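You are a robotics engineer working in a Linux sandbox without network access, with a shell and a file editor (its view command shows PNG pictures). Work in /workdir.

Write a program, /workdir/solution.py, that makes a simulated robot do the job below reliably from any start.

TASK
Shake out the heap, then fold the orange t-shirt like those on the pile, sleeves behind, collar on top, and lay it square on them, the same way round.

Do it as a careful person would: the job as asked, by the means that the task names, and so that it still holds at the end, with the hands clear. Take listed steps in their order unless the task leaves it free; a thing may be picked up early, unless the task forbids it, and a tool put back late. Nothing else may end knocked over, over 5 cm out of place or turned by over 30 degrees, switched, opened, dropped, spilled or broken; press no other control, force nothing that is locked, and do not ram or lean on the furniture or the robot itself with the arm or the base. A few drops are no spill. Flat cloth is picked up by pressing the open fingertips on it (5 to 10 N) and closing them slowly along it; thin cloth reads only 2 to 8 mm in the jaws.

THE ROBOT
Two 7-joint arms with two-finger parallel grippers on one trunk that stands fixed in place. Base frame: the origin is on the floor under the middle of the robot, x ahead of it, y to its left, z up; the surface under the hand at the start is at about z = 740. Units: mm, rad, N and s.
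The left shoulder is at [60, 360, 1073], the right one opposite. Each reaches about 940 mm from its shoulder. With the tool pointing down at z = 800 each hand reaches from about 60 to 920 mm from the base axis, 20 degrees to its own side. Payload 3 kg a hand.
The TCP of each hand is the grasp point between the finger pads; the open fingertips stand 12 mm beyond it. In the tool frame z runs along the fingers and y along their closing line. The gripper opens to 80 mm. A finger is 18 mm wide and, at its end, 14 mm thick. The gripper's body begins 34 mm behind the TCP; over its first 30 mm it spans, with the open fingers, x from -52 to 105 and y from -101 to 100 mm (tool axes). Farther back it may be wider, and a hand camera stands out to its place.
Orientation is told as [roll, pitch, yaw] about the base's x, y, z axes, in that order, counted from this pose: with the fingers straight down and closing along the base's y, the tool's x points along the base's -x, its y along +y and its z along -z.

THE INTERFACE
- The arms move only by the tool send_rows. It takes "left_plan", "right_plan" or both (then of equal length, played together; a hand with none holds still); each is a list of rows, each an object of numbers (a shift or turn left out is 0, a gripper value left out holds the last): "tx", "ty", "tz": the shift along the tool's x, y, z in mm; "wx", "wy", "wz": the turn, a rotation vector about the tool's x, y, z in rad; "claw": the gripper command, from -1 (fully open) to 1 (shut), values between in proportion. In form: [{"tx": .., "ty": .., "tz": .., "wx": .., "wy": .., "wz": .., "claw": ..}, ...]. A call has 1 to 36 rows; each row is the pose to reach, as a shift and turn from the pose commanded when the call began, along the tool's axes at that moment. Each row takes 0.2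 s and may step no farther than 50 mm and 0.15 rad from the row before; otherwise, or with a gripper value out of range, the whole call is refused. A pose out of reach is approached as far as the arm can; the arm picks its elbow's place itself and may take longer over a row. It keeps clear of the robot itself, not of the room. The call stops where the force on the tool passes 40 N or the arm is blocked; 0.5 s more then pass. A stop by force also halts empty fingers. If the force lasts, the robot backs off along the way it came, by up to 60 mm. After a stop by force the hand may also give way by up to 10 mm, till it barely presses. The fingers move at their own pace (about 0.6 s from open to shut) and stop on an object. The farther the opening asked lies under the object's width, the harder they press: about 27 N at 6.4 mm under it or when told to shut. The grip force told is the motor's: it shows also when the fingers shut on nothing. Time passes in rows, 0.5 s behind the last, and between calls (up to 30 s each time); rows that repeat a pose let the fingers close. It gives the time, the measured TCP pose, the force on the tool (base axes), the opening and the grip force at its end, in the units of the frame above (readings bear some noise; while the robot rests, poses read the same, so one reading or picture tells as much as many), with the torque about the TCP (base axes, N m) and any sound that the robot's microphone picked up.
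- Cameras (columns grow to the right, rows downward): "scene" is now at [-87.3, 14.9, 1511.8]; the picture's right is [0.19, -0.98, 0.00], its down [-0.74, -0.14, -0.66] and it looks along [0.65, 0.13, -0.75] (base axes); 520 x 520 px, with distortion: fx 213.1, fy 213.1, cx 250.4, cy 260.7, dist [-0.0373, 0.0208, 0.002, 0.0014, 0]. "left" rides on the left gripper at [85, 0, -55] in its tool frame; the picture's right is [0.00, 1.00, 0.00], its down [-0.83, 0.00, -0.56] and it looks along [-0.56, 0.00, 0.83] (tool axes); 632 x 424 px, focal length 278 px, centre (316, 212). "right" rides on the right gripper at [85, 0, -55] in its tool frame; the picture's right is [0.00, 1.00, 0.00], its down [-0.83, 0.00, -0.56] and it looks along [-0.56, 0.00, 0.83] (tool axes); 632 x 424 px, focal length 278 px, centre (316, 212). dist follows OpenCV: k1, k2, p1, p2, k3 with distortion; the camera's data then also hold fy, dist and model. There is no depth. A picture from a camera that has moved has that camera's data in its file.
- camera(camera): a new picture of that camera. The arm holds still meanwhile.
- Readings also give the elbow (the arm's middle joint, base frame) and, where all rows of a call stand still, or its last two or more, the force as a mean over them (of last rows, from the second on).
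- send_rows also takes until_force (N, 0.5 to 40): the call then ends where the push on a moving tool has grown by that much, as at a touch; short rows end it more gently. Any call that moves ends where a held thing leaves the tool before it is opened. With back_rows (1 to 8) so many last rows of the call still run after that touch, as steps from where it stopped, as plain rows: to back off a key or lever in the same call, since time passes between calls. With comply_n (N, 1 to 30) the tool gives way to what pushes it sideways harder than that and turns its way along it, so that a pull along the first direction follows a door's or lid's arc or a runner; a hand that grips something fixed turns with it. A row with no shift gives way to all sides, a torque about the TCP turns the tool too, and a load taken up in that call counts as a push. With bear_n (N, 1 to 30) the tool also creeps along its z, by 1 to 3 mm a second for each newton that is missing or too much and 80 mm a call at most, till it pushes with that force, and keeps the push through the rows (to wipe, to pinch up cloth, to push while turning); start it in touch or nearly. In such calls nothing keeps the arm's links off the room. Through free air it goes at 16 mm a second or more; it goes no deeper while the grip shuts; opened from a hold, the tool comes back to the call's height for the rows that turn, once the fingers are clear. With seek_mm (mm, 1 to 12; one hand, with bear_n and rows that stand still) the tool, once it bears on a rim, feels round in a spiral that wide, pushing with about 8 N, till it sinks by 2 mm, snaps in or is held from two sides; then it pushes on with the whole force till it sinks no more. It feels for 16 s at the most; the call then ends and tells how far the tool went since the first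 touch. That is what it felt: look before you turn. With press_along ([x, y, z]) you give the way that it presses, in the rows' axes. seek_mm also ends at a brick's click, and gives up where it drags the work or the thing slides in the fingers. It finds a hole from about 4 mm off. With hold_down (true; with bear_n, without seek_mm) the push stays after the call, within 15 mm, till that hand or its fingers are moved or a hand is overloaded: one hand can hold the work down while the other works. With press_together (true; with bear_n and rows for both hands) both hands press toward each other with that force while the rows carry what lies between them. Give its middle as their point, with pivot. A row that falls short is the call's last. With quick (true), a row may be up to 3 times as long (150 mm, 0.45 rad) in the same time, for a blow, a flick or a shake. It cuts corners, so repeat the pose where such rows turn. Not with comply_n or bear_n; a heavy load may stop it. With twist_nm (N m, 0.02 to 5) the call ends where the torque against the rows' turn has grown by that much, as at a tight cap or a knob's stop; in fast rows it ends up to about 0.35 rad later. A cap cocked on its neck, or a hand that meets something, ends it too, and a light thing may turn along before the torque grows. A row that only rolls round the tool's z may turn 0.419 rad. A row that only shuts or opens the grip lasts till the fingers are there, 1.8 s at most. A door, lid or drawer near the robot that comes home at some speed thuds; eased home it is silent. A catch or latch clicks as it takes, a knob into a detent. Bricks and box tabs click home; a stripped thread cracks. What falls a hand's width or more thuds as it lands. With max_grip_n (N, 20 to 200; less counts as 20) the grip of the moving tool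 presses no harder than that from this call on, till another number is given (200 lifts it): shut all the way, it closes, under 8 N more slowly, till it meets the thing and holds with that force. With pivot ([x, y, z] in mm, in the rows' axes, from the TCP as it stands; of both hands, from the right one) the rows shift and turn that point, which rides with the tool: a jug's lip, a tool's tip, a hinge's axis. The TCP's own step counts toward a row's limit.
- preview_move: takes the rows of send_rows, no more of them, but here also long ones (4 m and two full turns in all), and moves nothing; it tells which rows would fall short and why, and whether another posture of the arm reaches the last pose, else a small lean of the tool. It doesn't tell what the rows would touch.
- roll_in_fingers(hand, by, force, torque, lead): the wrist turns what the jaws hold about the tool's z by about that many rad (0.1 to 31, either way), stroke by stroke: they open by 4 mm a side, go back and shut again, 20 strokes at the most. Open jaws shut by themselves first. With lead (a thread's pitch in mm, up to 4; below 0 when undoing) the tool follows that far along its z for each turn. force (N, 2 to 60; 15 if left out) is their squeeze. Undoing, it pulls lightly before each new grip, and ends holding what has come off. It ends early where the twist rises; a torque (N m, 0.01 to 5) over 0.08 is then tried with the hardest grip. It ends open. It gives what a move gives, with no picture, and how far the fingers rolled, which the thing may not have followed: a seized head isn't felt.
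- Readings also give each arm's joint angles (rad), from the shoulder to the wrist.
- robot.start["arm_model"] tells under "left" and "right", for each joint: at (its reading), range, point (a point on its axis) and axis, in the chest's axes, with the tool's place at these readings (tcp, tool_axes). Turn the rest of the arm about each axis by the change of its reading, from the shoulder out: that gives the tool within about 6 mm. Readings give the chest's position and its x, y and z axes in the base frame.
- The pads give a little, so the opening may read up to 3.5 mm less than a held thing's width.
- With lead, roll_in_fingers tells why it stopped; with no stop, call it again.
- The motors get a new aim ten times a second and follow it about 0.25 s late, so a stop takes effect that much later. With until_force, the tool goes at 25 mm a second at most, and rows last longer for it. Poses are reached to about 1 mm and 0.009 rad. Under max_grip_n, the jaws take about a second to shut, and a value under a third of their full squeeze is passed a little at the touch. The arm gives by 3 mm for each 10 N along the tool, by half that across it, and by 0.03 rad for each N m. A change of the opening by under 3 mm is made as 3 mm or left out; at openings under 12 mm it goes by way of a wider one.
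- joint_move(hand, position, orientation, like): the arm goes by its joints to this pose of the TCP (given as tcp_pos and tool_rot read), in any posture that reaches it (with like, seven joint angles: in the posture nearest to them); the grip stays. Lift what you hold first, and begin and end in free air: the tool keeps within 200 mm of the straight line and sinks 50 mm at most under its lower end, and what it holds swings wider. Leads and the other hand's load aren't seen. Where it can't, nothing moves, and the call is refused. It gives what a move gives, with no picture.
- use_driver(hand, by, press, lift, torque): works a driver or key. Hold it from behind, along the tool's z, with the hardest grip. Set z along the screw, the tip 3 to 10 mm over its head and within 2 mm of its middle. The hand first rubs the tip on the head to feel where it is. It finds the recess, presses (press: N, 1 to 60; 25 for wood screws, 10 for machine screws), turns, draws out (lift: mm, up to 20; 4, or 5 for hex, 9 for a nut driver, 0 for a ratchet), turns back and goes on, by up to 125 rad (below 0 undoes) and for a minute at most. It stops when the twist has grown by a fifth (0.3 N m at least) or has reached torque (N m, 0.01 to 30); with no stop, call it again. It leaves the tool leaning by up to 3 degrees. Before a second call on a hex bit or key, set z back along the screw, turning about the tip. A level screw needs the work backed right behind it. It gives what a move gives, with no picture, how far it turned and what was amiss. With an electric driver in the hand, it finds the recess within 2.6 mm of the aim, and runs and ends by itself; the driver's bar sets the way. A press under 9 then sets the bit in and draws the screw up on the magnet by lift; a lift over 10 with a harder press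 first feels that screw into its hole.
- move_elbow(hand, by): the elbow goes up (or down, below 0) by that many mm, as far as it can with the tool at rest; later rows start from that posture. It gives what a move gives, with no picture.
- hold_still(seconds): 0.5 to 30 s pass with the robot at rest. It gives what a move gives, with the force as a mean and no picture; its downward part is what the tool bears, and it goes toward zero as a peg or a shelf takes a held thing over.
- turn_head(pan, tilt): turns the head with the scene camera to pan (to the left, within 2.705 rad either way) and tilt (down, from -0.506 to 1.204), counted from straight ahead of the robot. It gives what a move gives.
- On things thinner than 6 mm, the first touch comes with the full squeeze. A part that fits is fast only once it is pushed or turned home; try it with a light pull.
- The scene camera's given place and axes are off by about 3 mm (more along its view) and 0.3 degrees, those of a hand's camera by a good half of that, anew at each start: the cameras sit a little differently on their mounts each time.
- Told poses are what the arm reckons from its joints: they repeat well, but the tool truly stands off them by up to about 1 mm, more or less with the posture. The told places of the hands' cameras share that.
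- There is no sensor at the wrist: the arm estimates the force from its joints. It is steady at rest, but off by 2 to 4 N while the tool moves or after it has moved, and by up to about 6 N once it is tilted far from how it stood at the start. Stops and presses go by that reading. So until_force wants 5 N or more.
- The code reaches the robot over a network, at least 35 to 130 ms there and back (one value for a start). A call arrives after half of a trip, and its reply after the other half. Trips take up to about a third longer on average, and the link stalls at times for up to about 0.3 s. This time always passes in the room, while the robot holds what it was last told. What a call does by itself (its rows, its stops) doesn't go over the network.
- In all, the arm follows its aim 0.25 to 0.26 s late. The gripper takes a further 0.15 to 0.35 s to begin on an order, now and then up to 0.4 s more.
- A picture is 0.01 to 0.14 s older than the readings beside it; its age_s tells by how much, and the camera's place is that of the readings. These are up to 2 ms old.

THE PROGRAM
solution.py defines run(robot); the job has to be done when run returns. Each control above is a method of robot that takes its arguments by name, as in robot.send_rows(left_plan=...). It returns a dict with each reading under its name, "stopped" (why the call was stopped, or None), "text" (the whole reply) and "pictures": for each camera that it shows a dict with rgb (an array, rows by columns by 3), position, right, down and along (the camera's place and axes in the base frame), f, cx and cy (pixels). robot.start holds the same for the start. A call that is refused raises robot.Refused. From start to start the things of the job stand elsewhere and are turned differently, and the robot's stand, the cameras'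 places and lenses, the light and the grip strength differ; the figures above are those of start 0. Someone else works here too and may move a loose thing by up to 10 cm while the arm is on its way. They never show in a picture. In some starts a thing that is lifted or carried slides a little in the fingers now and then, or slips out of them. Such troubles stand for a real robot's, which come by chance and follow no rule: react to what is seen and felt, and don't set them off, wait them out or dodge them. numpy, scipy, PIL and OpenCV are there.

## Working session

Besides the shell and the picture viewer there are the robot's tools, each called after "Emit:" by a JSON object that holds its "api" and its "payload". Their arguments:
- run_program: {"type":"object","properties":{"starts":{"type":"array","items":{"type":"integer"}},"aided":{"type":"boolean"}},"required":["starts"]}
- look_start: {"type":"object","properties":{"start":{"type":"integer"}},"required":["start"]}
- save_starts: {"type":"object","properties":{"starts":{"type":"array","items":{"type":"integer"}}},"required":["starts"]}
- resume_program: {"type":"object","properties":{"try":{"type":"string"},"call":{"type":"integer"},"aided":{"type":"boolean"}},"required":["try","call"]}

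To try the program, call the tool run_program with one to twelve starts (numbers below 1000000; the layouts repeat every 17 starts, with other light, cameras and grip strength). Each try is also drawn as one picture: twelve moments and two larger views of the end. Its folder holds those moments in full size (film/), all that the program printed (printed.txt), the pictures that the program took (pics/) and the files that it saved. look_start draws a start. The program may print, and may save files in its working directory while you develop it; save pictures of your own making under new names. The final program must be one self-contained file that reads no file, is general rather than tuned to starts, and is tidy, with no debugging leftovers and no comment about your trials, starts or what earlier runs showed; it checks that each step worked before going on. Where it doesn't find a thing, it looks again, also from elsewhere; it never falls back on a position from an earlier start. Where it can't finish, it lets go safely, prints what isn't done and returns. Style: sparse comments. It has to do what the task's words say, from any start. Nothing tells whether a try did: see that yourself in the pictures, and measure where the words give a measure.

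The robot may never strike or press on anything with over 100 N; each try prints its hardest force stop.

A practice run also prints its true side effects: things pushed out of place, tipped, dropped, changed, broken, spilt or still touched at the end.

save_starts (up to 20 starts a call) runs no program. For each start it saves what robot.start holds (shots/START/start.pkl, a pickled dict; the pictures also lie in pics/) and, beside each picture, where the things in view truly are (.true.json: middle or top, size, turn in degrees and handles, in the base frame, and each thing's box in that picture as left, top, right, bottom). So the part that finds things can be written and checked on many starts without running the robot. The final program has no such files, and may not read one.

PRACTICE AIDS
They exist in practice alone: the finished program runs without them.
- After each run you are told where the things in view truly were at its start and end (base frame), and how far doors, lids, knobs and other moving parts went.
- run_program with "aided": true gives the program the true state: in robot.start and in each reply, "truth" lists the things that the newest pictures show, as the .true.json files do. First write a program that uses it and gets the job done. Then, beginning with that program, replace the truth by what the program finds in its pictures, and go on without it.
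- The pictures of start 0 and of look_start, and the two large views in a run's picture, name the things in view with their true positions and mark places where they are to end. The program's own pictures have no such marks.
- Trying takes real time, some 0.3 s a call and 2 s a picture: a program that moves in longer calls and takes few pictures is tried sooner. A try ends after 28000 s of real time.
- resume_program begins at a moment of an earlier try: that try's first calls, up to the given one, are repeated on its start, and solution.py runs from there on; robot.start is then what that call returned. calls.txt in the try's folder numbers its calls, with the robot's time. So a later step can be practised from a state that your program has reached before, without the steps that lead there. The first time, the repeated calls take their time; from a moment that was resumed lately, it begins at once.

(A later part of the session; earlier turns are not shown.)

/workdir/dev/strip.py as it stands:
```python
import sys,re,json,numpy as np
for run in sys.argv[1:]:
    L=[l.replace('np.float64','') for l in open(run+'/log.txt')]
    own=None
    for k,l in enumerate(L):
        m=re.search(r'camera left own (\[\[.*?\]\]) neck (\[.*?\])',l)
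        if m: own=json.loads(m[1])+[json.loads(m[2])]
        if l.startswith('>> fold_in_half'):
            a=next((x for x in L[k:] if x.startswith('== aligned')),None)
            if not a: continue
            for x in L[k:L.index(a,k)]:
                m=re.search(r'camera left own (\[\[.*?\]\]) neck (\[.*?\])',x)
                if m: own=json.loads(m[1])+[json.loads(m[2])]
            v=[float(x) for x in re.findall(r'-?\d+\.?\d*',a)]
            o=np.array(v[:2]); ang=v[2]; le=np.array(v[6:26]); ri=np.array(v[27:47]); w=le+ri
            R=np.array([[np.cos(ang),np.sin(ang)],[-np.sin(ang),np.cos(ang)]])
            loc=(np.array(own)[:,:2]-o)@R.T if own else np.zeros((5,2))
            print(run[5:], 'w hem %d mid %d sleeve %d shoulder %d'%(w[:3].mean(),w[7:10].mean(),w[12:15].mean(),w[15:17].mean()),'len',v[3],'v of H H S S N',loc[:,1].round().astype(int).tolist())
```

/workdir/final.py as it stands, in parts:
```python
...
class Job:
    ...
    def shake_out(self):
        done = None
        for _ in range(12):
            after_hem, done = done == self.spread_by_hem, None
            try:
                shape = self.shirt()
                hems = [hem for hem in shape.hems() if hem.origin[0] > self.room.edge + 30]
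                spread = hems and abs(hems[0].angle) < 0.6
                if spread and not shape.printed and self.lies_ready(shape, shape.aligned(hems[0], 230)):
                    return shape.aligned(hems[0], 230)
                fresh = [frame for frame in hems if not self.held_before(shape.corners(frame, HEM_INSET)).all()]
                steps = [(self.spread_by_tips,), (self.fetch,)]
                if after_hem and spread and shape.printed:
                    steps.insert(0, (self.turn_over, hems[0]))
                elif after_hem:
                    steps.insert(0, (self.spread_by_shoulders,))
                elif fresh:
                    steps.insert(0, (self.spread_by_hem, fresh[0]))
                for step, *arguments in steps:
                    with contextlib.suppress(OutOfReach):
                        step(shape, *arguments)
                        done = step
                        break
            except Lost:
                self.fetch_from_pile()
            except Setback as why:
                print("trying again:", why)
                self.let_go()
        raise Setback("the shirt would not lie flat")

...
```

```bash
cd /workdir; grep -H "== on_pile\|== folded\|== print_on" runs/043_*/log.txt | sed -e 's/np.float64//g' -e 's/runs.043_start//' -e 's/.log.txt//' -e "s/'pile'.*'true'//" | cut -c1-230; python3 dev/strip.py runs/043_*; python3 dev/pk.py v/pk43.png 6 runs/043_start{204,205,206,207,208,211,213,214,217,218,220}
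```

```text
204:== folded (([481, 1], (3.138)), [188, 211])
205:== folded (([439, 90], (3.094)), [177, 214])
205:== folded (([460, 29], (-0.352)), [174, 214])
206:== folded (([456, -29], (-3.115)), [198, 226])
206:== folded (([705, -36], (-0.023)), [192, 214])
206:== print_on (([683, -44], 2.993), 1261)
206:== print_on (([689, 291], 3.07), 1112)
206:== on_pile ('offset, overhang', [13, 25], , [[[86, 103, 785], [84, -71, 786], [15, -65, 793], [16, 49, 792], [101, -3, 783], [-8, 8, 794], 824.0]])
207:== folded (([483, -15], (-3.137)), [184, 217])
207:== folded (([522, -9], (-0.306)), [175, 219])
207:== print_on (([507, -7], 2.789), 1201)
207:== print_on (([630, 306], 2.759), 1092)
207:== on_pile ('offset, overhang', [12, 13], , [[[70, 62, 785], [72, -78, 786], [32, -67, 797], [-9, 67, 794], [105, 6, 783], [-11, 8, 794], 818.0]])
208:== folded (([535, 12], (-3.086)), [204, 228])
208:== folded (([754, -36], (0.204)), [197, 237])
208:== print_on (([751, -40], -2.96), 1269)
208:== print_on (([780, 357], -2.882), 1137)
208:== on_pile ('offset, overhang', [1, 70], , [[[51, 88, 786], [36, -104, 750], [22, -173, 749], [37, 54, 789], [107, -11, 783], [-8, -14, 786], 815.0]])
211:== folded (([408, -79], (3.122)), [181, 216])
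211:== folded (([526, 39], (0.162)), [176, 214])
211:== print_on (([510, 32], -2.892), 1196)
211:== print_on (([425, 347], -2.778), 1119)
211:== on_pile ('offset, overhang', [12, 15], , [[[78, 58, 783], [73, -75, 786], [5, -72, 796], [31, 78, 799], [106, 7, 783], [-10, 1, 793], 816.0]])
213:== folded (([522, 43], (-3.138)), [199, 231])
213:== folded (([746, -23], (0.102)), [198, 223])
213:== print_on (([735, -29], -3.041), 1294)
213:== print_on (([793, 461], -3.092), 1135)
213:== on_pile ('offset, overhang', [3, 12], , [[[67, 74, 784], [68, -67, 785], [21, -62, 795], [33, 43, 792], [104, -12, 783], [-13, -3, 793], 819.0]])
214:== folded (([479, -2], (3.13)), [187, 228])
214:== folded (([748, -35], (0.131)), [185, 209])
214:== print_on (([730, -39], -2.989), 1131)
214:== folded (([744, -29], (0.112)), [190, 212])
214:== print_on (([723, -27], -2.935), 1185)
214:== print_on (([680, 356], -2.822), 1109)
214:== on_pile ('offset, overhang', [15, 25], , [[[79, 94, 784], [78, -68, 787], [16, -71, 797], [34, 107, 802], [100, 17, 783], [-10, 11, 794], 823.0]])
217:== folded (([478, -83], (3.106)), [185, 207])
217:== folded (([650, -35], (0.131)), [182, 212])
217:== print_on (([630, -45], -3.017), 1284)
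217:== print_on (([535, 266], -2.731), 1194)
217:== on_pile ('offset, overhang', [11, 12], , [[[78, 74, 786], [89, -66, 791], [19, -50, 793], [14, 79, 793], [103, 7, 783], [-7, 9, 793], 820.0]])
218:== folded (([473, 82], (-3.136)), [183, 224])
218:== folded (([653, 172], (0.037)), [177, 212])
218:== print_on (([633, 169], -3.133), 1283)
218:== print_on (([645, 508], -3.072), 1123)
218:== on_pile ('offset, overhang', [2, 35], , [[[54, 27, 783], [58, -98, 787], [21, -98, 797], [10, 50, 796], [99, -1, 784], [-3, -13, 795], 823.0]])
220:== folded (([480, -5], (-3.094)), [184, 214])
220:== folded (([498, 61], (-0.289)), [184, 215])
220:== print_on (([481, 61], 2.83), 1298)
220:== print_on (([642, 366], 2.588), 1155)
220:== on_pile ('offset, overhang', [17, 18], , [[[82, 73, 785], [84, -50, 784], [8, -58, 794], [0, 72, 797], [113, 9, 783], [-4, 16, 794], 815.0]])
043_start204 w hem 180 mid 185 sleeve 183 shoulder 184 len -422.0 v of H H S S N [39, -50, -52, 53, -5]
043_start205 w hem 179 mid 177 sleeve 170 shoulder 172 len -403.0 v of H H S S N [54, -59, -36, 43, 0]
043_start205 w hem 182 mid 187 sleeve 186 shoulder 186 len -419.0 v of H H S S N [33, -38, -42, 62, 0]
043_start206 w hem 186 mid 192 sleeve 185 shoulder 185 len -371.0 v of H H S S N [44, -53, -66, 43, -5]
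043_start207 w hem 178 mid 182 sleeve 181 shoulder 183 len -412.0 v of H H S S N [44, -48, -67, 65, 2]
043_start208 w hem 185 mid 198 sleeve 199 shoulder 212 len -365.0 v of H H S S N [38, -41, -102, 59, -3]
043_start211 w hem 172 mid 176 sleeve 175 shoulder 179 len -406.0 v of H H S S N [42, -45, -56, 75, -5]
043_start213 w hem 186 mid 196 sleeve 190 shoulder 191 len -370.0 v of H H S S N [45, -40, -62, 58, 0]
043_start214 w hem 175 mid 180 sleeve 181 shoulder 187 len -418.0 v of H H S S N [37, -49, -62, 83, -6]
043_start217 w hem 170 mid 181 sleeve 180 shoulder 183 len -422.0 v of H H S S N [32, -39, -52, 68, -6]
043_start218 w hem 181 mid 180 sleeve 178 shoulder 180 len -418.0 v of H H S S N [41, -47, -61, 60, 0]
043_start220 w hem 170 mid 184 sleeve 182 shoulder 183 len -420.0 v of H H S S N [31, -35, -67, 55, -7]
```

View /workdir/v/pk43.png

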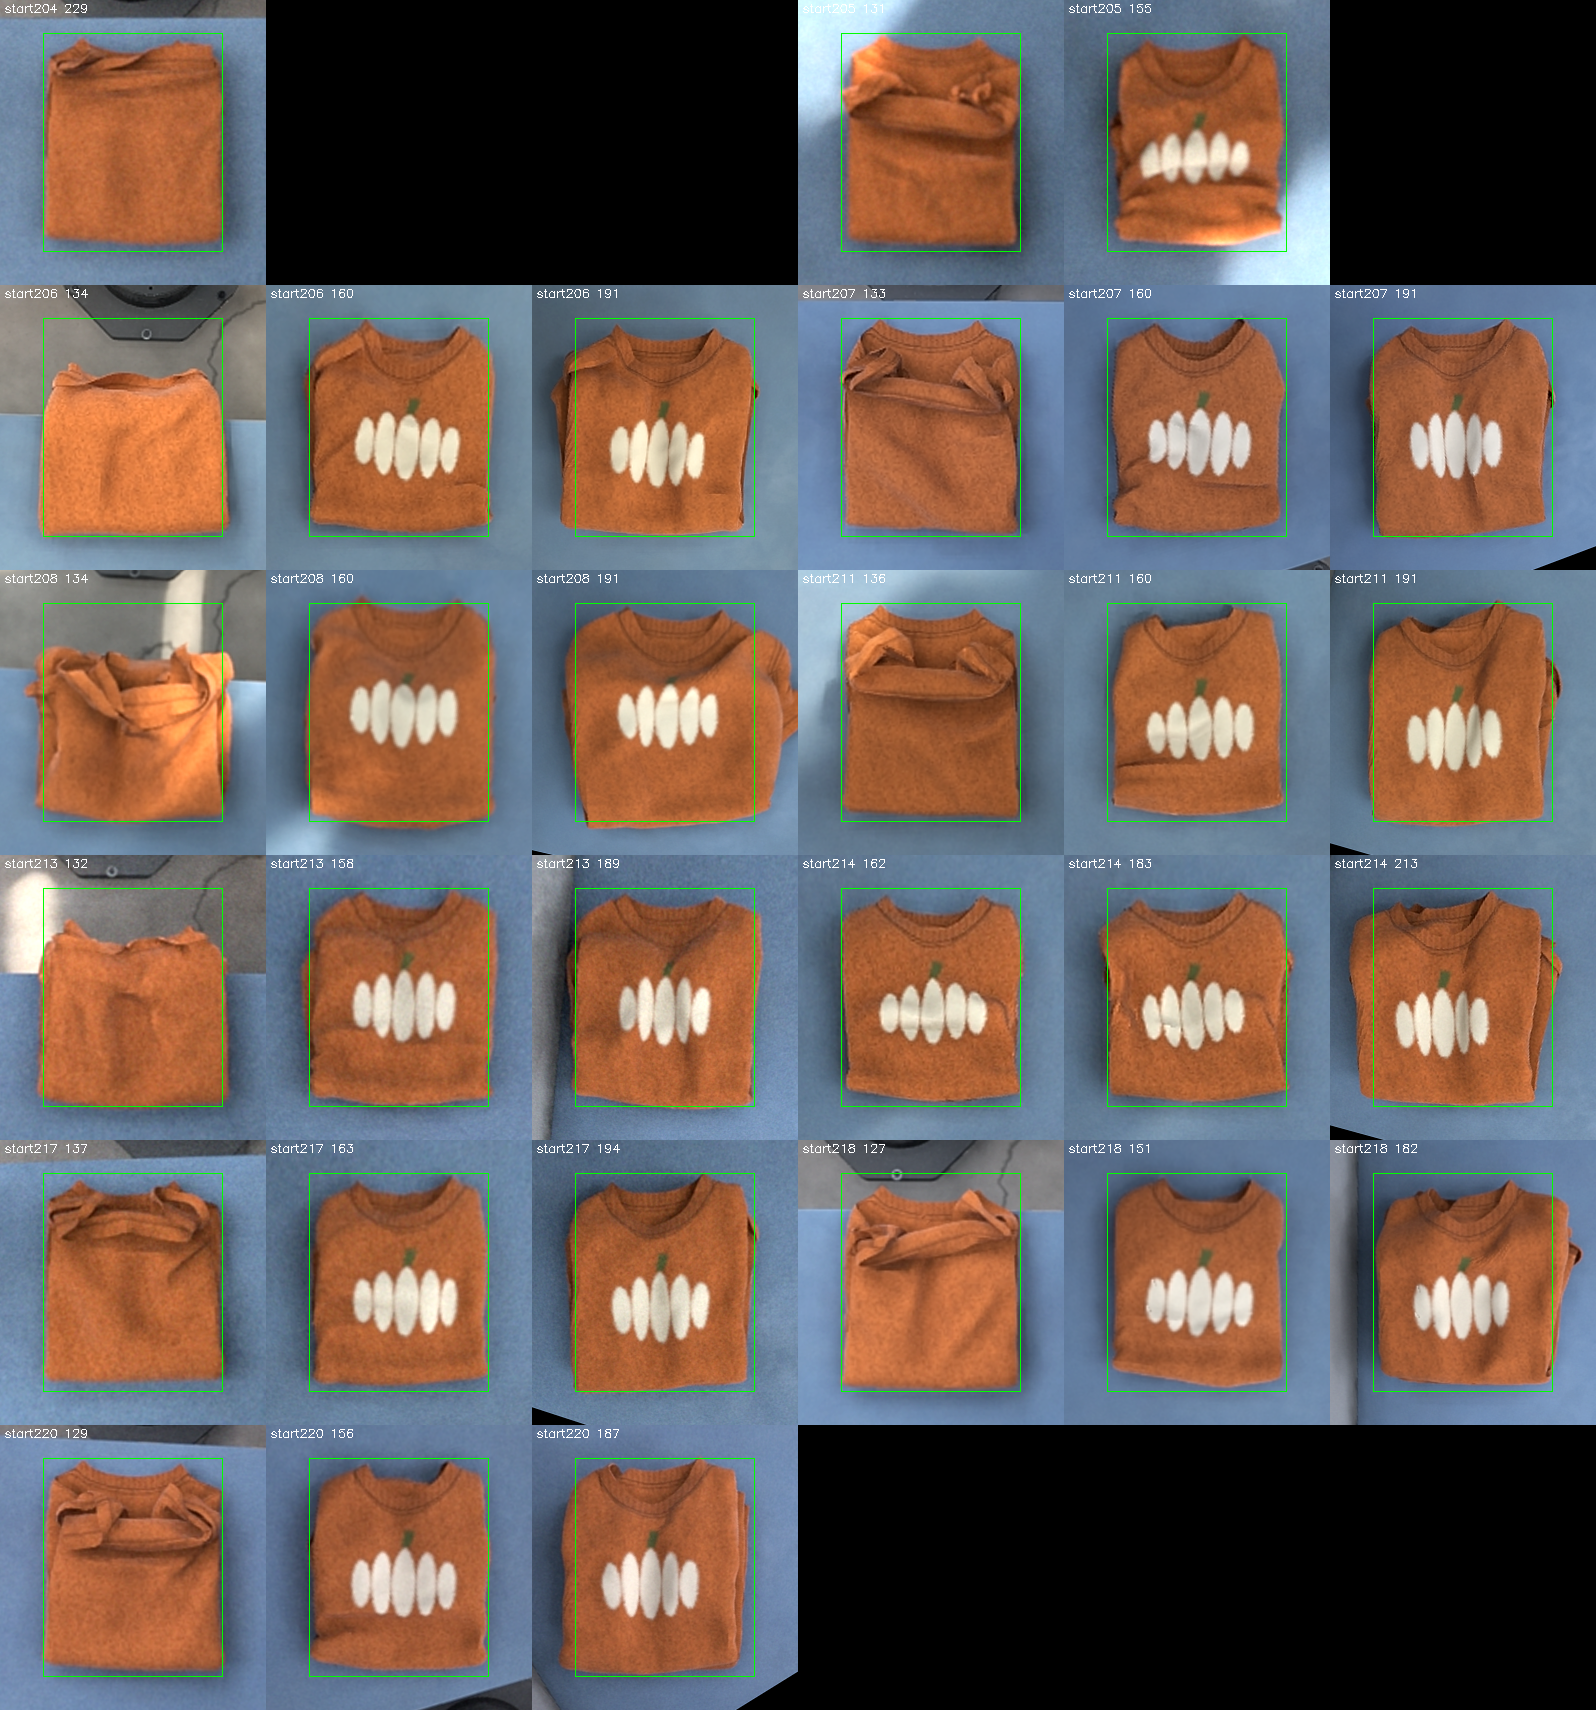

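```bash
cd /workdir; ls -t v | head -70 | tr '\n' ' '; echo; cat dev/x5.py dev/v.py; for f in dev/x[1-4].py; do echo "## $f"; grep -n "def \|\"\"\"\|^#" $f | head -12; done; for f in dev/e{7..16}.py; do echo "## $f"; head -3 $f | cut -c1-200; done
```

```text
pk43.png st.png pk42.png pk41.png a.png b.png n.png m.png f.png c.png s.png scenes2.png scenes1.png scenes0.png 

LIMIT[0] = 100
def setup(robot, pile):
    job = Job(robot); room = job.room
    room.free[:] = True; room.edge, room.wall = 344.0, 600.0; job.arms.wall = 600.0
    room.set_pile(pile)
    return job
def tr(job, frame, what):
    job.arms.picture("right")
    t = _truth(job.arms)
    if t: t = t[0]; log('== local', what, [_r(frame.local(np.array(c[:2]))) + [round(c[2])] for c in t['own_corners'] + [t['neck']]], t['top_z'])
def scoop(job, f, u, edge, outside, opening, roll, frac, force, top=TABLE):
    arms = job.arms
    p = pose(f.at(u, edge + outside - opening / 2), top + 22, f.angle, roll=roll)
    arms.go({"left": [placed(p, z=top + 200), placed(p, z=top + 60)]}, opening)
    arms.go({"left": [placed(p, z=top + 26)]}, until_force=force + 2)
    arms.bear(["left"], force, opening, 4)
    here = arms.pose("left"); d = np.r_[-frac * (opening / 2 - 3) * rotation(here)[:, 1], 0, 0, 0]
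    shares = np.linspace(0, 1, 7)[1:]
    arms.play({"left": [here + s * d for s in shares]}, opening * (1 - shares), bear_n=force, max_grip_n=60)
    arms.bear(["left"], force, 0)
    return arms.pose("left")
PILE = Pile(Frame(np.array([614., 396.]), 0.2), 186, 227, 782, -37)
SHIRT = Frame(np.array([669., 38.]), 0.104)
def main(robot):
    job = setup(robot, PILE); arms = job.arms; T = PILE.frame; u = 5
    c = scoop(job, SHIRT, u, 90, 10, 40, -0.33, 1.0, 13)
    job.carry({"left": [pose(c[:2] + (0, 10), TABLE + 90, SHIRT.angle, roll=-0.25)]})
    tr(job, SHIRT, 'lifted')
    job.carry({"left": [pose(T.at(u, -160), 865, T.angle, roll=-0.1), pose(T.at(u, -30), 865, T.angle), pose(T.at(u, 52), 850, T.angle, roll=0.5)]}, step=20)
    arms.set_opening(["left"], 45)
    arms.go({"left": [placed(arms.pose("left"), z=930), pose(T.at(u, -30), 950, T.angle)]})
    job.look(T.origin, 400, 800); tr(job, T, 'released')
    yaw = T.angle + QUARTER
    for uu in (35, -15):
        arms.go({"left": [pose(T.at(uu, -150), 900, yaw), pose(T.at(uu, -150), 785, yaw)]}, 22)
        arms.go({"left": [pose(T.at(uu, -106), 785, yaw), pose(T.at(uu, -106), 798, yaw), pose(T.at(uu, -92), 798, yaw), pose(T.at(uu, -140), 800, yaw)]}, step=12)
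    arms.go({"left": [pose(T.at(uu, -150), 900, yaw)]})
    job.look(T.origin, 400, 800); tr(job, T, 'tucked')
    job.room.pile = PILE
    job.press()
    job.look(T.origin, 400, 800); tr(job, T, 'pressed')
## dev/x1.py
3:def run(robot):
11:    def ways(grips):
## dev/x2.py
4:def main(robot):
## dev/x3.py
2:# transfer experiments on a resumed state
4:def setup(robot, pile):
10:def P(point, z, yaw, roll=0.0):
12:def side_cam(job, x, y, z=930):
14:def snap(job, scene=False):
17:def pinch_fold(job, frame, depth=18, opening=40, force=11, grip=60):
30:def finish(job):
36:def flip2(job, frame, to, lane=63, snaps=True):
42:    def both(f, u, z): return {h: pose(f.at(u, SIDE[h] * lane), TABLE + z, f.angle - SIDE[h] * QUARTER) for h in HANDS}
50:def faceup(job, near):
## dev/x4.py
3:def main(robot):
## dev/e7.py

def run(robot):
    a = Arms(robot)
## dev/e8.py

def run(robot):
    a = Arms(robot); rep(a,'start')
## dev/e9.py

def run(robot):
    a = Arms(robot); rep(a,'start')
## dev/e10.py

def run(robot):
    a = Arms(robot); rep(a,'start')
## dev/e11.py

def run(robot):
    a = Arms(robot); rep(a,'start')
## dev/e12.py

def run(robot):
    a = Arms(robot); rep(a,'start')
## dev/e13.py

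def run(robot):
    a = Arms(robot); rep(a,'start')
## dev/e14.py

def run(robot):
    a = Arms(robot); rep(a,'start')
## dev/e15.py

def run(robot):
    a = Arms(robot)
## dev/e16.py

def run(robot):
    a = Arms(robot)
```

```bash
cd /workdir; grep -H -B1 "passed its limit" runs/043_*/log.txt | cut -c1-260; for r in 204 205 206 208 209 214 218; do echo "=== $r"; grep "^>>\|PRINT\|lies_ready" runs/043_start$r/log.txt | sed -e 's/>> //; s/spread_by_//; s/== lies_ready /R:/' | cut -c1-60 | tr '\n' '|'; echo; done
```

```text
runs/043_start207/log.txt-137 send_rows {'bear_n': 13} t=235.5 real=1559 l:[545, 63, 762] y-0.30 p-0.00 w42.0 g0 Fz12 Ey270 q0.2 r:[440, -340, 1080] y0.00 p-0.00 w80.1 g0 Fz0 Ey-364 q0.0 
runs/043_start207/log.txt:138 send_rows {'bear_n': 13, 'max_grip_n': 60} t=236.6 real=1577 l:[544, 59, 762] y-0.30 p0.00 w29.7 g1 Fz1 Ey269 q0.2 r:[441, -340, 1080] y0.00 p-0.00 w80.1 g0 Fz1 Ey-364 q0.0 stopped in row 3 (left hand): the force on the tool passe
--
runs/043_start209/log.txt-== newly_covered 0
runs/043_start209/log.txt:177 send_rows  t=347.4 real=2201 l:[662, 163, 823] y-2.31 p-0.01 w44.9 g0 Fz-0 Ey325 q0.3 r:[441, -80, 825] y0.83 p0.30 w45.2 g0 Fz1 Ey-270 q0.3 stopped in row 4 (right hand): the force on the tool passed its limit at 40 N (the readin
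runs/043_start209/log.txt:PRINT trying again: stopped in row 4 (right hand): the force on the tool passed its limit at 40 N (the readings are from after the stop); the commanded pose is now the measured one
--
runs/043_start211/log.txt-138 send_rows {'bear_n': 13} t=238.7 real=1841 l:[514, 114, 763] y0.16 p-0.00 w41.8 g1 Fz16 Ey284 q0.3 r:[440, -340, 1080] y-0.01 p0.01 w80.0 g0 Fz2 Ey-354 q0.1 
runs/043_start211/log.txt:139 send_rows {'bear_n': 13, 'max_grip_n': 60} t=239.7 real=1852 l:[514, 112, 762] y0.16 p0.00 w34.0 g0 Fz2 Ey286 q0.3 r:[440, -340, 1080] y-0.01 p0.01 w80.0 g0 Fz-1 Ey-354 q0.1 stopped in row 3 (left hand): the force on the tool pass
--
runs/043_start214/log.txt-140 send_rows {'bear_n': 13} t=244.3 real=1682 l:[737, 44, 762] y0.13 p-0.00 w42.0 g0 Fz14 Ey250 q0.1 r:[440, -340, 1080] y-0.00 p0.00 w79.5 g0 Fz-2 Ey-365 q-0.0 
runs/043_start214/log.txt:141 send_rows {'bear_n': 13, 'max_grip_n': 60} t=245.4 real=1697 l:[738, 41, 760] y0.13 p0.00 w26.5 g0 Fz2 Ey248 q0.1 r:[440, -340, 1080] y-0.00 p0.00 w79.5 g0 Fz-2 Ey-365 q-0.0 stopped in row 3 (left hand): the force on the tool pass
=== 204
survey|shake_out|tips|hem|shoulders|hem|R:False|shoulders|R:False|hem|R:True|fold_sides|fold_in_half|stack|turn_face_up|PRINT setback: the folded shirt is not of the pile's size|let_go|shake_out|tips|tips|R:False|hem|shoulders|hem|turn_over|PRINT dev: time is up|
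=== 205
survey|shake_out|tips|R:False|hem|R:True|fold_sides|fold_in_half|stack|turn_face_up|PRINT setback: the front of the folded shirt does not show|let_go|shake_out|tips|tips|hem|shoulders|tips|R:False|hem|turn_over|hem|R:True|fold_sides|fold_in_half|PRINT dev: time is up|
=== 206
survey|shake_out|tips|R:False|hem|R:True|fold_sides|fold_in_half|stack|turn_face_up|draw|press|PRINT setback: the shirt does not lie square on the pile|let_go|shake_out|fetch_from_pile|trail|tips|R:False|hem|tips|tips|hem|R:False|shoulders|R:True|fold_sides|PRINT setback: a side did not fold straight|let_go|shake_out|tips|PRINT dev: time is up|
=== 208
survey|shake_out|tips|R:False|hem|R:True|fold_sides|fold_in_half|stack|turn_face_up|draw|press|PRINT setback: the shirt does not lie square on the pile|let_go|shake_out|tips|fetch|trail|tips|hem|shoulders|hem|turn_over|tips|tips|R:False|hem|PRINT dev: time is up|
=== 209
survey|shake_out|tips|R:False|hem|R:False|shoulders|tips|R:False|hem|R:True|fold_sides|PRINT trying again: no cloth in the right hand|let_go|PRINT setback: a side did not fold straight|let_go|shake_out|tips|tips|PRINT trying again: stopped in row 4 (right hand): the force|let_go|tips|tips|tips|hem|R:False|shoulders|tips|R:False|hem|PRINT dev: time is up|
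=== 214
survey|shake_out|tips|R:False|hem|R:True|fold_sides|fold_in_half|stack|turn_face_up|draw|PRINT trying again: not all layers are in the fingers|let_go|draw|press|PRINT setback: the shirt does not lie square on the pile|let_go|shake_out|fetch_from_pile|trail|tips|hem|shoulders|hem|R:False|shoulders|tips|hem|R:False|shoulders|tips|PRINT dev: time is up|
=== 218
survey|shake_out|tips|R:False|hem|R:True|fold_sides|fold_in_half|stack|turn_face_up|draw|press|PRINT setback: the shirt does not lie square on the pile|let_go|shake_out|fetch_from_pile|trail|tips|tips|tips|hem|R:False|shoulders|hem|shoulders|PRINT dev: time is up|
```

```bash
cd /workdir; ls; cat mk.sh; wc -l src/*; cat src/a_head.py src/b_vision.py
```

```text
__pycache__
dev
final.py
mk.sh
pics
runs
shots
solution.py
src
src_041
src_v1
src_v2
src_v3
start0
v
#!/bin/bash
cd /workdir; cat src/a_head.py src/b_vision.py src/c_arms.py src/d_plan.py src/e_job.py > final.py
cat final.py src/z_dbg.py "$@" > solution.py; python3 -m py_compile solution.py && python3 -m pyflakes final.py 2>/dev/null; wc -l final.py
   60 src/a_head.py
  247 src/b_vision.py
  162 src/c_arms.py
  138 src/d_plan.py
  655 src/e_job.py
   72 src/z_dbg.py
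 1334 total
"""Shake out a heaped T-shirt, fold it like those on the pile and lay it on them."""
import contextlib
import functools
import itertools
import math
from typing import NamedTuple

import cv2
import numpy as np
from scipy import ndimage
from scipy.spatial.transform import Rotation

HANDS = ("left", "right")
SIDE = {"left": 1, "right": -1}
TABLE = 740.0
QUARTER = math.pi / 2

# The garment lying flat: width of the body, and length from the hem to the collar's tips.
BODY, LENGTH = 320.0, 422.0


class Setback(Exception):
    """A step did not work; the job can go on from a new look."""


class OutOfReach(Setback):
    """No grip was found for a step; nothing has been moved."""


class Lost(Setback):
    """The shirt is not to be seen beside the pile."""


def unit(angle):
    return np.array([math.cos(angle), math.sin(angle)])


def heading(v):
    return math.atan2(v[1], v[0])


def wrap(angle, period=2 * math.pi):
    return (angle + period / 2) % period - period / 2


class Frame(NamedTuple):
    """Axes on the table: u runs along the angle, v to its left."""
    origin: np.ndarray
    angle: float

    @property
    def axes(self):
        return np.array([unit(self.angle), unit(self.angle + QUARTER)])

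    def at(self, u, v=0.0):
        return self.origin + np.stack(np.broadcast_arrays(u, v), -1) @ self.axes

    def local(self, points):
        return (points - self.origin) @ self.axes.T


# ---------------------------------------------------------------- seeing

CELL = 2.0
CORNER = np.array([150.0, -650.0])
GRID = CORNER + CELL * np.stack(np.mgrid[:550, :800], -1)
ORANGE = np.array([0.56, -0.5])  # log(red / green), log(blue / green)


def sample(layer, points):
    index = np.rint((np.asarray(points) - CORNER) / CELL).astype(int)
    return layer[np.clip(index[..., 0], 0, layer.shape[0] - 1), np.clip(index[..., 1], 0, layer.shape[1] - 1)]


def disc(radius):
    size = 2 * round(radius / CELL) + 1
    return cv2.getStructuringElement(cv2.MORPH_ELLIPSE, (size, size))


def morph(mask, operation, radius):
    return cv2.morphologyEx(mask.astype(np.uint8), operation, disc(radius)) > 0


def blobs(mask, least_area):
    labels, count = ndimage.label(mask)
    areas = np.bincount(labels.ravel(), minlength=count + 1)[1:] * CELL ** 2
    return [labels == k + 1 for k in np.argsort(-areas) if areas[k] >= least_area]


def hull_mask(points):
    cells = np.rint((points - CORNER) / CELL).astype(np.int32)[:, ::-1]
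    return cv2.fillConvexPoly(np.zeros(GRID.shape[:2], np.uint8), cv2.convexHull(cells.copy()), 1) > 0


def distance_from(mask):
    """Distance from a region, negative inside it."""
    outside, inside = (cv2.distanceTransform(m.astype(np.uint8), cv2.DIST_L2, 5) for m in (~mask, mask))
    return CELL * (outside - inside)


def is_orange(tint):
    red, blue = tint[..., 0], tint[..., 1]
    return (red > 0.39) & (blue < -0.2) & (blue > -0.3 - 1.1 * red)


def colours(picture):
    """Per pixel: the tint, with the camera's colour cast taken out, and the brightness of blue."""
    rgb = cv2.GaussianBlur(picture["rgb"].astype(np.float32), (0, 0), 0.8)
    level = np.log(rgb + 3)
    tint = level[..., [0, 2]] - level[..., [1]]
    cloth = is_orange(tint)
    if cloth.sum() > 500:
        tint -= np.clip(np.median(tint[cloth], 0) - ORANGE, -0.13, 0.13)
    return np.dstack([tint, rgb[..., 2]])


def newly_covered(before, after):
    """The pixels of a fixed camera that showed bare table and now show cloth."""
    old = colours(before)
    bare = old[..., 0] - old[..., 1] < -0.22
    return int(ndimage.binary_opening(bare & is_orange(colours(after)), np.ones((2, 2))).sum())


class View:
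    """A hand camera's picture, seen from above on a level plane at height z."""

    def __init__(self, picture, z, opened=True):
        self.picture, self.z = picture, z
        self.eye = np.asarray(picture["position"], float)
        rays = np.dstack([GRID, np.full(GRID.shape[:2], z)]) - self.eye
        depth = np.maximum(rays @ picture["along"], 1e-3)
        a, b = rays @ picture["right"] / depth, rays @ picture["down"] / depth
        column, row = picture["cx"] + picture["f"] * a, picture["cy"] + picture["f"] * b
        rows, columns = picture["rgb"].shape[:2]
        fingers = (b > 0.25) & (np.abs(a) > 0.32) & (np.abs(a) < 0.32 + 1.2 * b) & opened
        self.seen = (column > 1) & (column < columns - 2) & (row > 1) & (row < rows - 2) & ~fingers
        layers = cv2.remap(colours(picture), column.astype(np.float32), row.astype(np.float32), cv2.INTER_LINEAR)
        self.tint, self.blue = layers[..., :2], layers[..., 2]
        self.warmth = self.tint[..., 0] - self.tint[..., 1]
        sure = morph(self.seen & is_orange(self.tint), cv2.MORPH_OPEN, 2)
        self.cloth = sure | (morph(sure, cv2.MORPH_DILATE, 4) & self.seen & (self.warmth > 0.35))
        self.filled = ndimage.binary_fill_holes(self.cloth)

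    def cast(self, points, z):
        """Where points at height z appear on this view's plane."""
        return self.eye[:2] + (points - self.eye[:2]) * (self.eye[2] - self.z) / (self.eye[2] - z)

    def pale(self):
        if not self.cloth.any():
            return self.cloth
        return self.seen & (self.blue > 2.0 * np.median(self.blue[self.cloth])) & (self.warmth > -0.2) & ~self.cloth

    def motifs(self):
        """Frames of the pale prints that lie wholly on orange cloth; u is across the print's longer side."""
        found = []
        for blob in blobs(morph(self.pale() & self.filled, cv2.MORPH_CLOSE, 8), 3000):
            points = GRID[blob]
            spread, axes = np.linalg.eigh(np.cov(points.T))
            if spread[1] < 50 ** 2 and 1.3 < spread[1] / spread[0] < 5:
                found.append(Frame(points.mean(0), heading(axes[:, 0])))
        return found

    def table(self, probe):
        """The connected surface that has the colour prevailing in the probe region."""
        bare = self.seen & ~self.filled
        if not (bare & probe).any():
            return np.zeros_like(bare)
        usual = np.median(self.tint[bare & probe], 0)
        alike = np.linalg.norm(cv2.GaussianBlur(self.tint.copy(), (0, 0), 1.5) - usual, axis=-1) < 0.19
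        return morph(bare & alike, cv2.MORPH_OPEN, 6)


def nearest(frames, point, limit):
    close = [frame for frame in frames if np.linalg.norm(frame.origin - point) < limit]
    return min(close, key=lambda frame: np.linalg.norm(frame.origin - point), default=None)


def extents(points, stations, half=4.0):
    """Least and greatest v of local points in bands around the stations on u; nan where there are none."""
    out = np.full((len(stations), 2), np.nan)
    for k, u in enumerate(stations):
        band = points[np.abs(points[:, 0] - u) <= half, 1]
        if len(band):
            out[k] = band.min() - CELL / 2, band.max() + CELL / 2
    return out[:, 0], out[:, 1]


class Pile(NamedTuple):
    """The stack of folded shirts; the frame is at its middle and u points to the collar."""
    frame: Frame
    width: float
    length: float
    top: float
    motif: float

    def corners(self, margin=0.0):
        u, v = self.length / 2 + margin, self.width / 2 + margin
        return self.frame.at(np.array([u, u, -u, -u]), np.array([v, -v, -v, v]))

    def silhouette(self, view, margin):
        return hull_mask(np.vstack([view.cast(self.corners(margin), z) for z in (TABLE, self.top)]))


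def folded_shirt(picture, motif, top):
    """The folded shirt round a print, from a picture taken above it; None if there is no such shape."""
    rim = View(picture, top - 16)
    blob = next((b for b in blobs(rim.filled, 15000) if sample(b, motif.origin)), None)
    if blob is None:
        return None
    steps = np.arange(0.0, 220.0)

    def reach(u, v, du, dv):
        inside = sample(blob, motif.at(np.asarray(u)[..., None] + du * steps, np.asarray(v)[..., None] + dv * steps))
        return np.where(inside.all(-1), steps[-1], inside.argmin(-1))

    lanes = np.linspace(-60, 60, 13)
    ahead, behind = reach(0.0, lanes, 1, 0), reach(0.0, lanes, -1, 0)
    if np.median(behind) > np.median(ahead):
        return folded_shirt(picture, motif._replace(angle=wrap(motif.angle + math.pi)), top)
    front, back = np.percentile(ahead, 85) + 4, np.median(behind)
    left, right = (np.percentile(reach(np.linspace(-40, 100, 15), 0.0, 0, s), 40) for s in (1, -1))
    width, length = min(left + right, 2 * min(left, right) + 10) + 4, front + back
    if not (0.45 * BODY < width < 0.75 * BODY and 0.4 * LENGTH < length < 0.65 * LENGTH):
        return None
    return Pile(Frame(motif.at((front - back) / 2), motif.angle), width, length, top, (back - front) / 2)


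def height_by_parallax(first, second):
    """The height of a point, from (view, place on its plane) in two views."""
    (a, p), (b, q) = first, second
    slope_a, slope_b = (p - a.eye[:2]) / (a.z - a.eye[2]), (q - b.eye[:2]) / (b.z - b.eye[2])
    gap = (p - slope_a * a.z) - (q - slope_b * b.z)
    return float(-gap @ (slope_a - slope_b) / np.sum((slope_a - slope_b) ** 2))


class Shape:
    """The outline of the loose shirt."""

    def __init__(self, mask, view):
        self.mask = mask
        self.points = GRID[mask & ~morph(mask, cv2.MORPH_ERODE, 2)]
        self.centre = GRID[mask].mean(0)
        self.printed = (view.pale() & mask).sum() * CELL ** 2 > 1200
        hull = cv2.convexHull(self.points.astype(np.float32))
        self.tips = cv2.approxPolyDP(hull, 5, True)[:, 0].astype(float)

    def inset(self, tip, depth):
        """The point about that deep in the cloth behind a tip."""
        cloth = GRID[self.mask]
        near = cloth[np.linalg.norm(cloth - tip, axis=1) < 1.6 * depth].mean(0)
        return tip + depth * (near - tip) / np.linalg.norm(near - tip)

    def edge(self, frame, lanes):
        """How far the cloth reaches along u, in lanes that lie to the left of the frame's u axis by that much."""
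        return extents(frame.local(self.points)[:, ::-1], lanes)[1]

    def hems(self):
        """Frames at the straight edges of the body's width between square corners, the best first; u points out."""
        found = []
        for angle in np.radians(np.arange(-180, 180, 2)):
            frame = Frame(self.centre, angle)
            frame = Frame(frame.at(frame.local(self.points)[:, 0].max()), angle)
            reach = self.sides(frame, [-40, -65, -90, -115])
            width, middle = np.mean(reach[1] + reach[-1]), np.mean(reach[1] - reach[-1]) / 2
            if not 0.82 * BODY < width < 1.08 * BODY:
                continue
            edge = self.edge(frame, middle + np.linspace(-0.42, 0.42, 10) * width)
            flaws = np.abs(np.r_[edge - np.median(edge), reach[1] - middle - width / 2, reach[-1] + middle - width / 2])
            if np.all(flaws < 20):
                found.append((flaws.mean() + 0.1 * abs(width - BODY), Frame(frame.at(np.median(edge), middle), angle)))
        return [frame for _, frame in sorted(found, key=lambda hem: hem[0])]

    def corners(self, frame, inset):
        """The points that far inside the two corners of the edge at the frame."""
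        lanes = [s * (reach[0] - inset) for s, reach in self.sides(frame, [-35]).items()]
        return frame.at(self.edge(frame, lanes) - inset, lanes)

    def sides(self, frame, stations):
        """How far the cloth reaches to the left (key 1) and to the right (key -1) of the frame's u axis."""
        low, high = extents(frame.local(self.points), stations)
        return {1: high, -1: -low}

    def ends(self, frame):
        """Least and greatest u near the frame's axis."""
        low, high = extents(frame.local(self.points)[:, ::-1], np.linspace(-65, 65, 11))
        if np.isnan(high).sum() > 5:
            raise Setback("the shirt is not where it was left")
        return np.nanpercentile(low, 15), np.nanmedian(high)

    def aligned(self, frame, depth, side=0, half=0.0):
        """The frame, set on the end that u points to and on the middle line of the cloth behind it.

        With a side, that line is taken to run the given half widths from this side's edge.
        """
        stations = np.linspace(-25, -depth, 12)
        frame = Frame(frame.at(0.0, frame.local(self.centre)[1]), frame.angle)
        for _ in range(3):
            frame = Frame(frame.at(self.ends(frame)[1]), frame.angle)
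            reach = self.sides(frame, stations)
            line = side * (reach[side] - half) if side else (reach[1] - reach[-1]) / 2
            good = np.isfinite(line)
            if good.sum() < 7:
                raise Setback("the shirt has lost its shape")
            slope, offset = np.polyfit(stations[good], line[good], 1)
            frame = Frame(frame.at(0.0, offset), frame.angle + math.atan(slope))
        return frame
```

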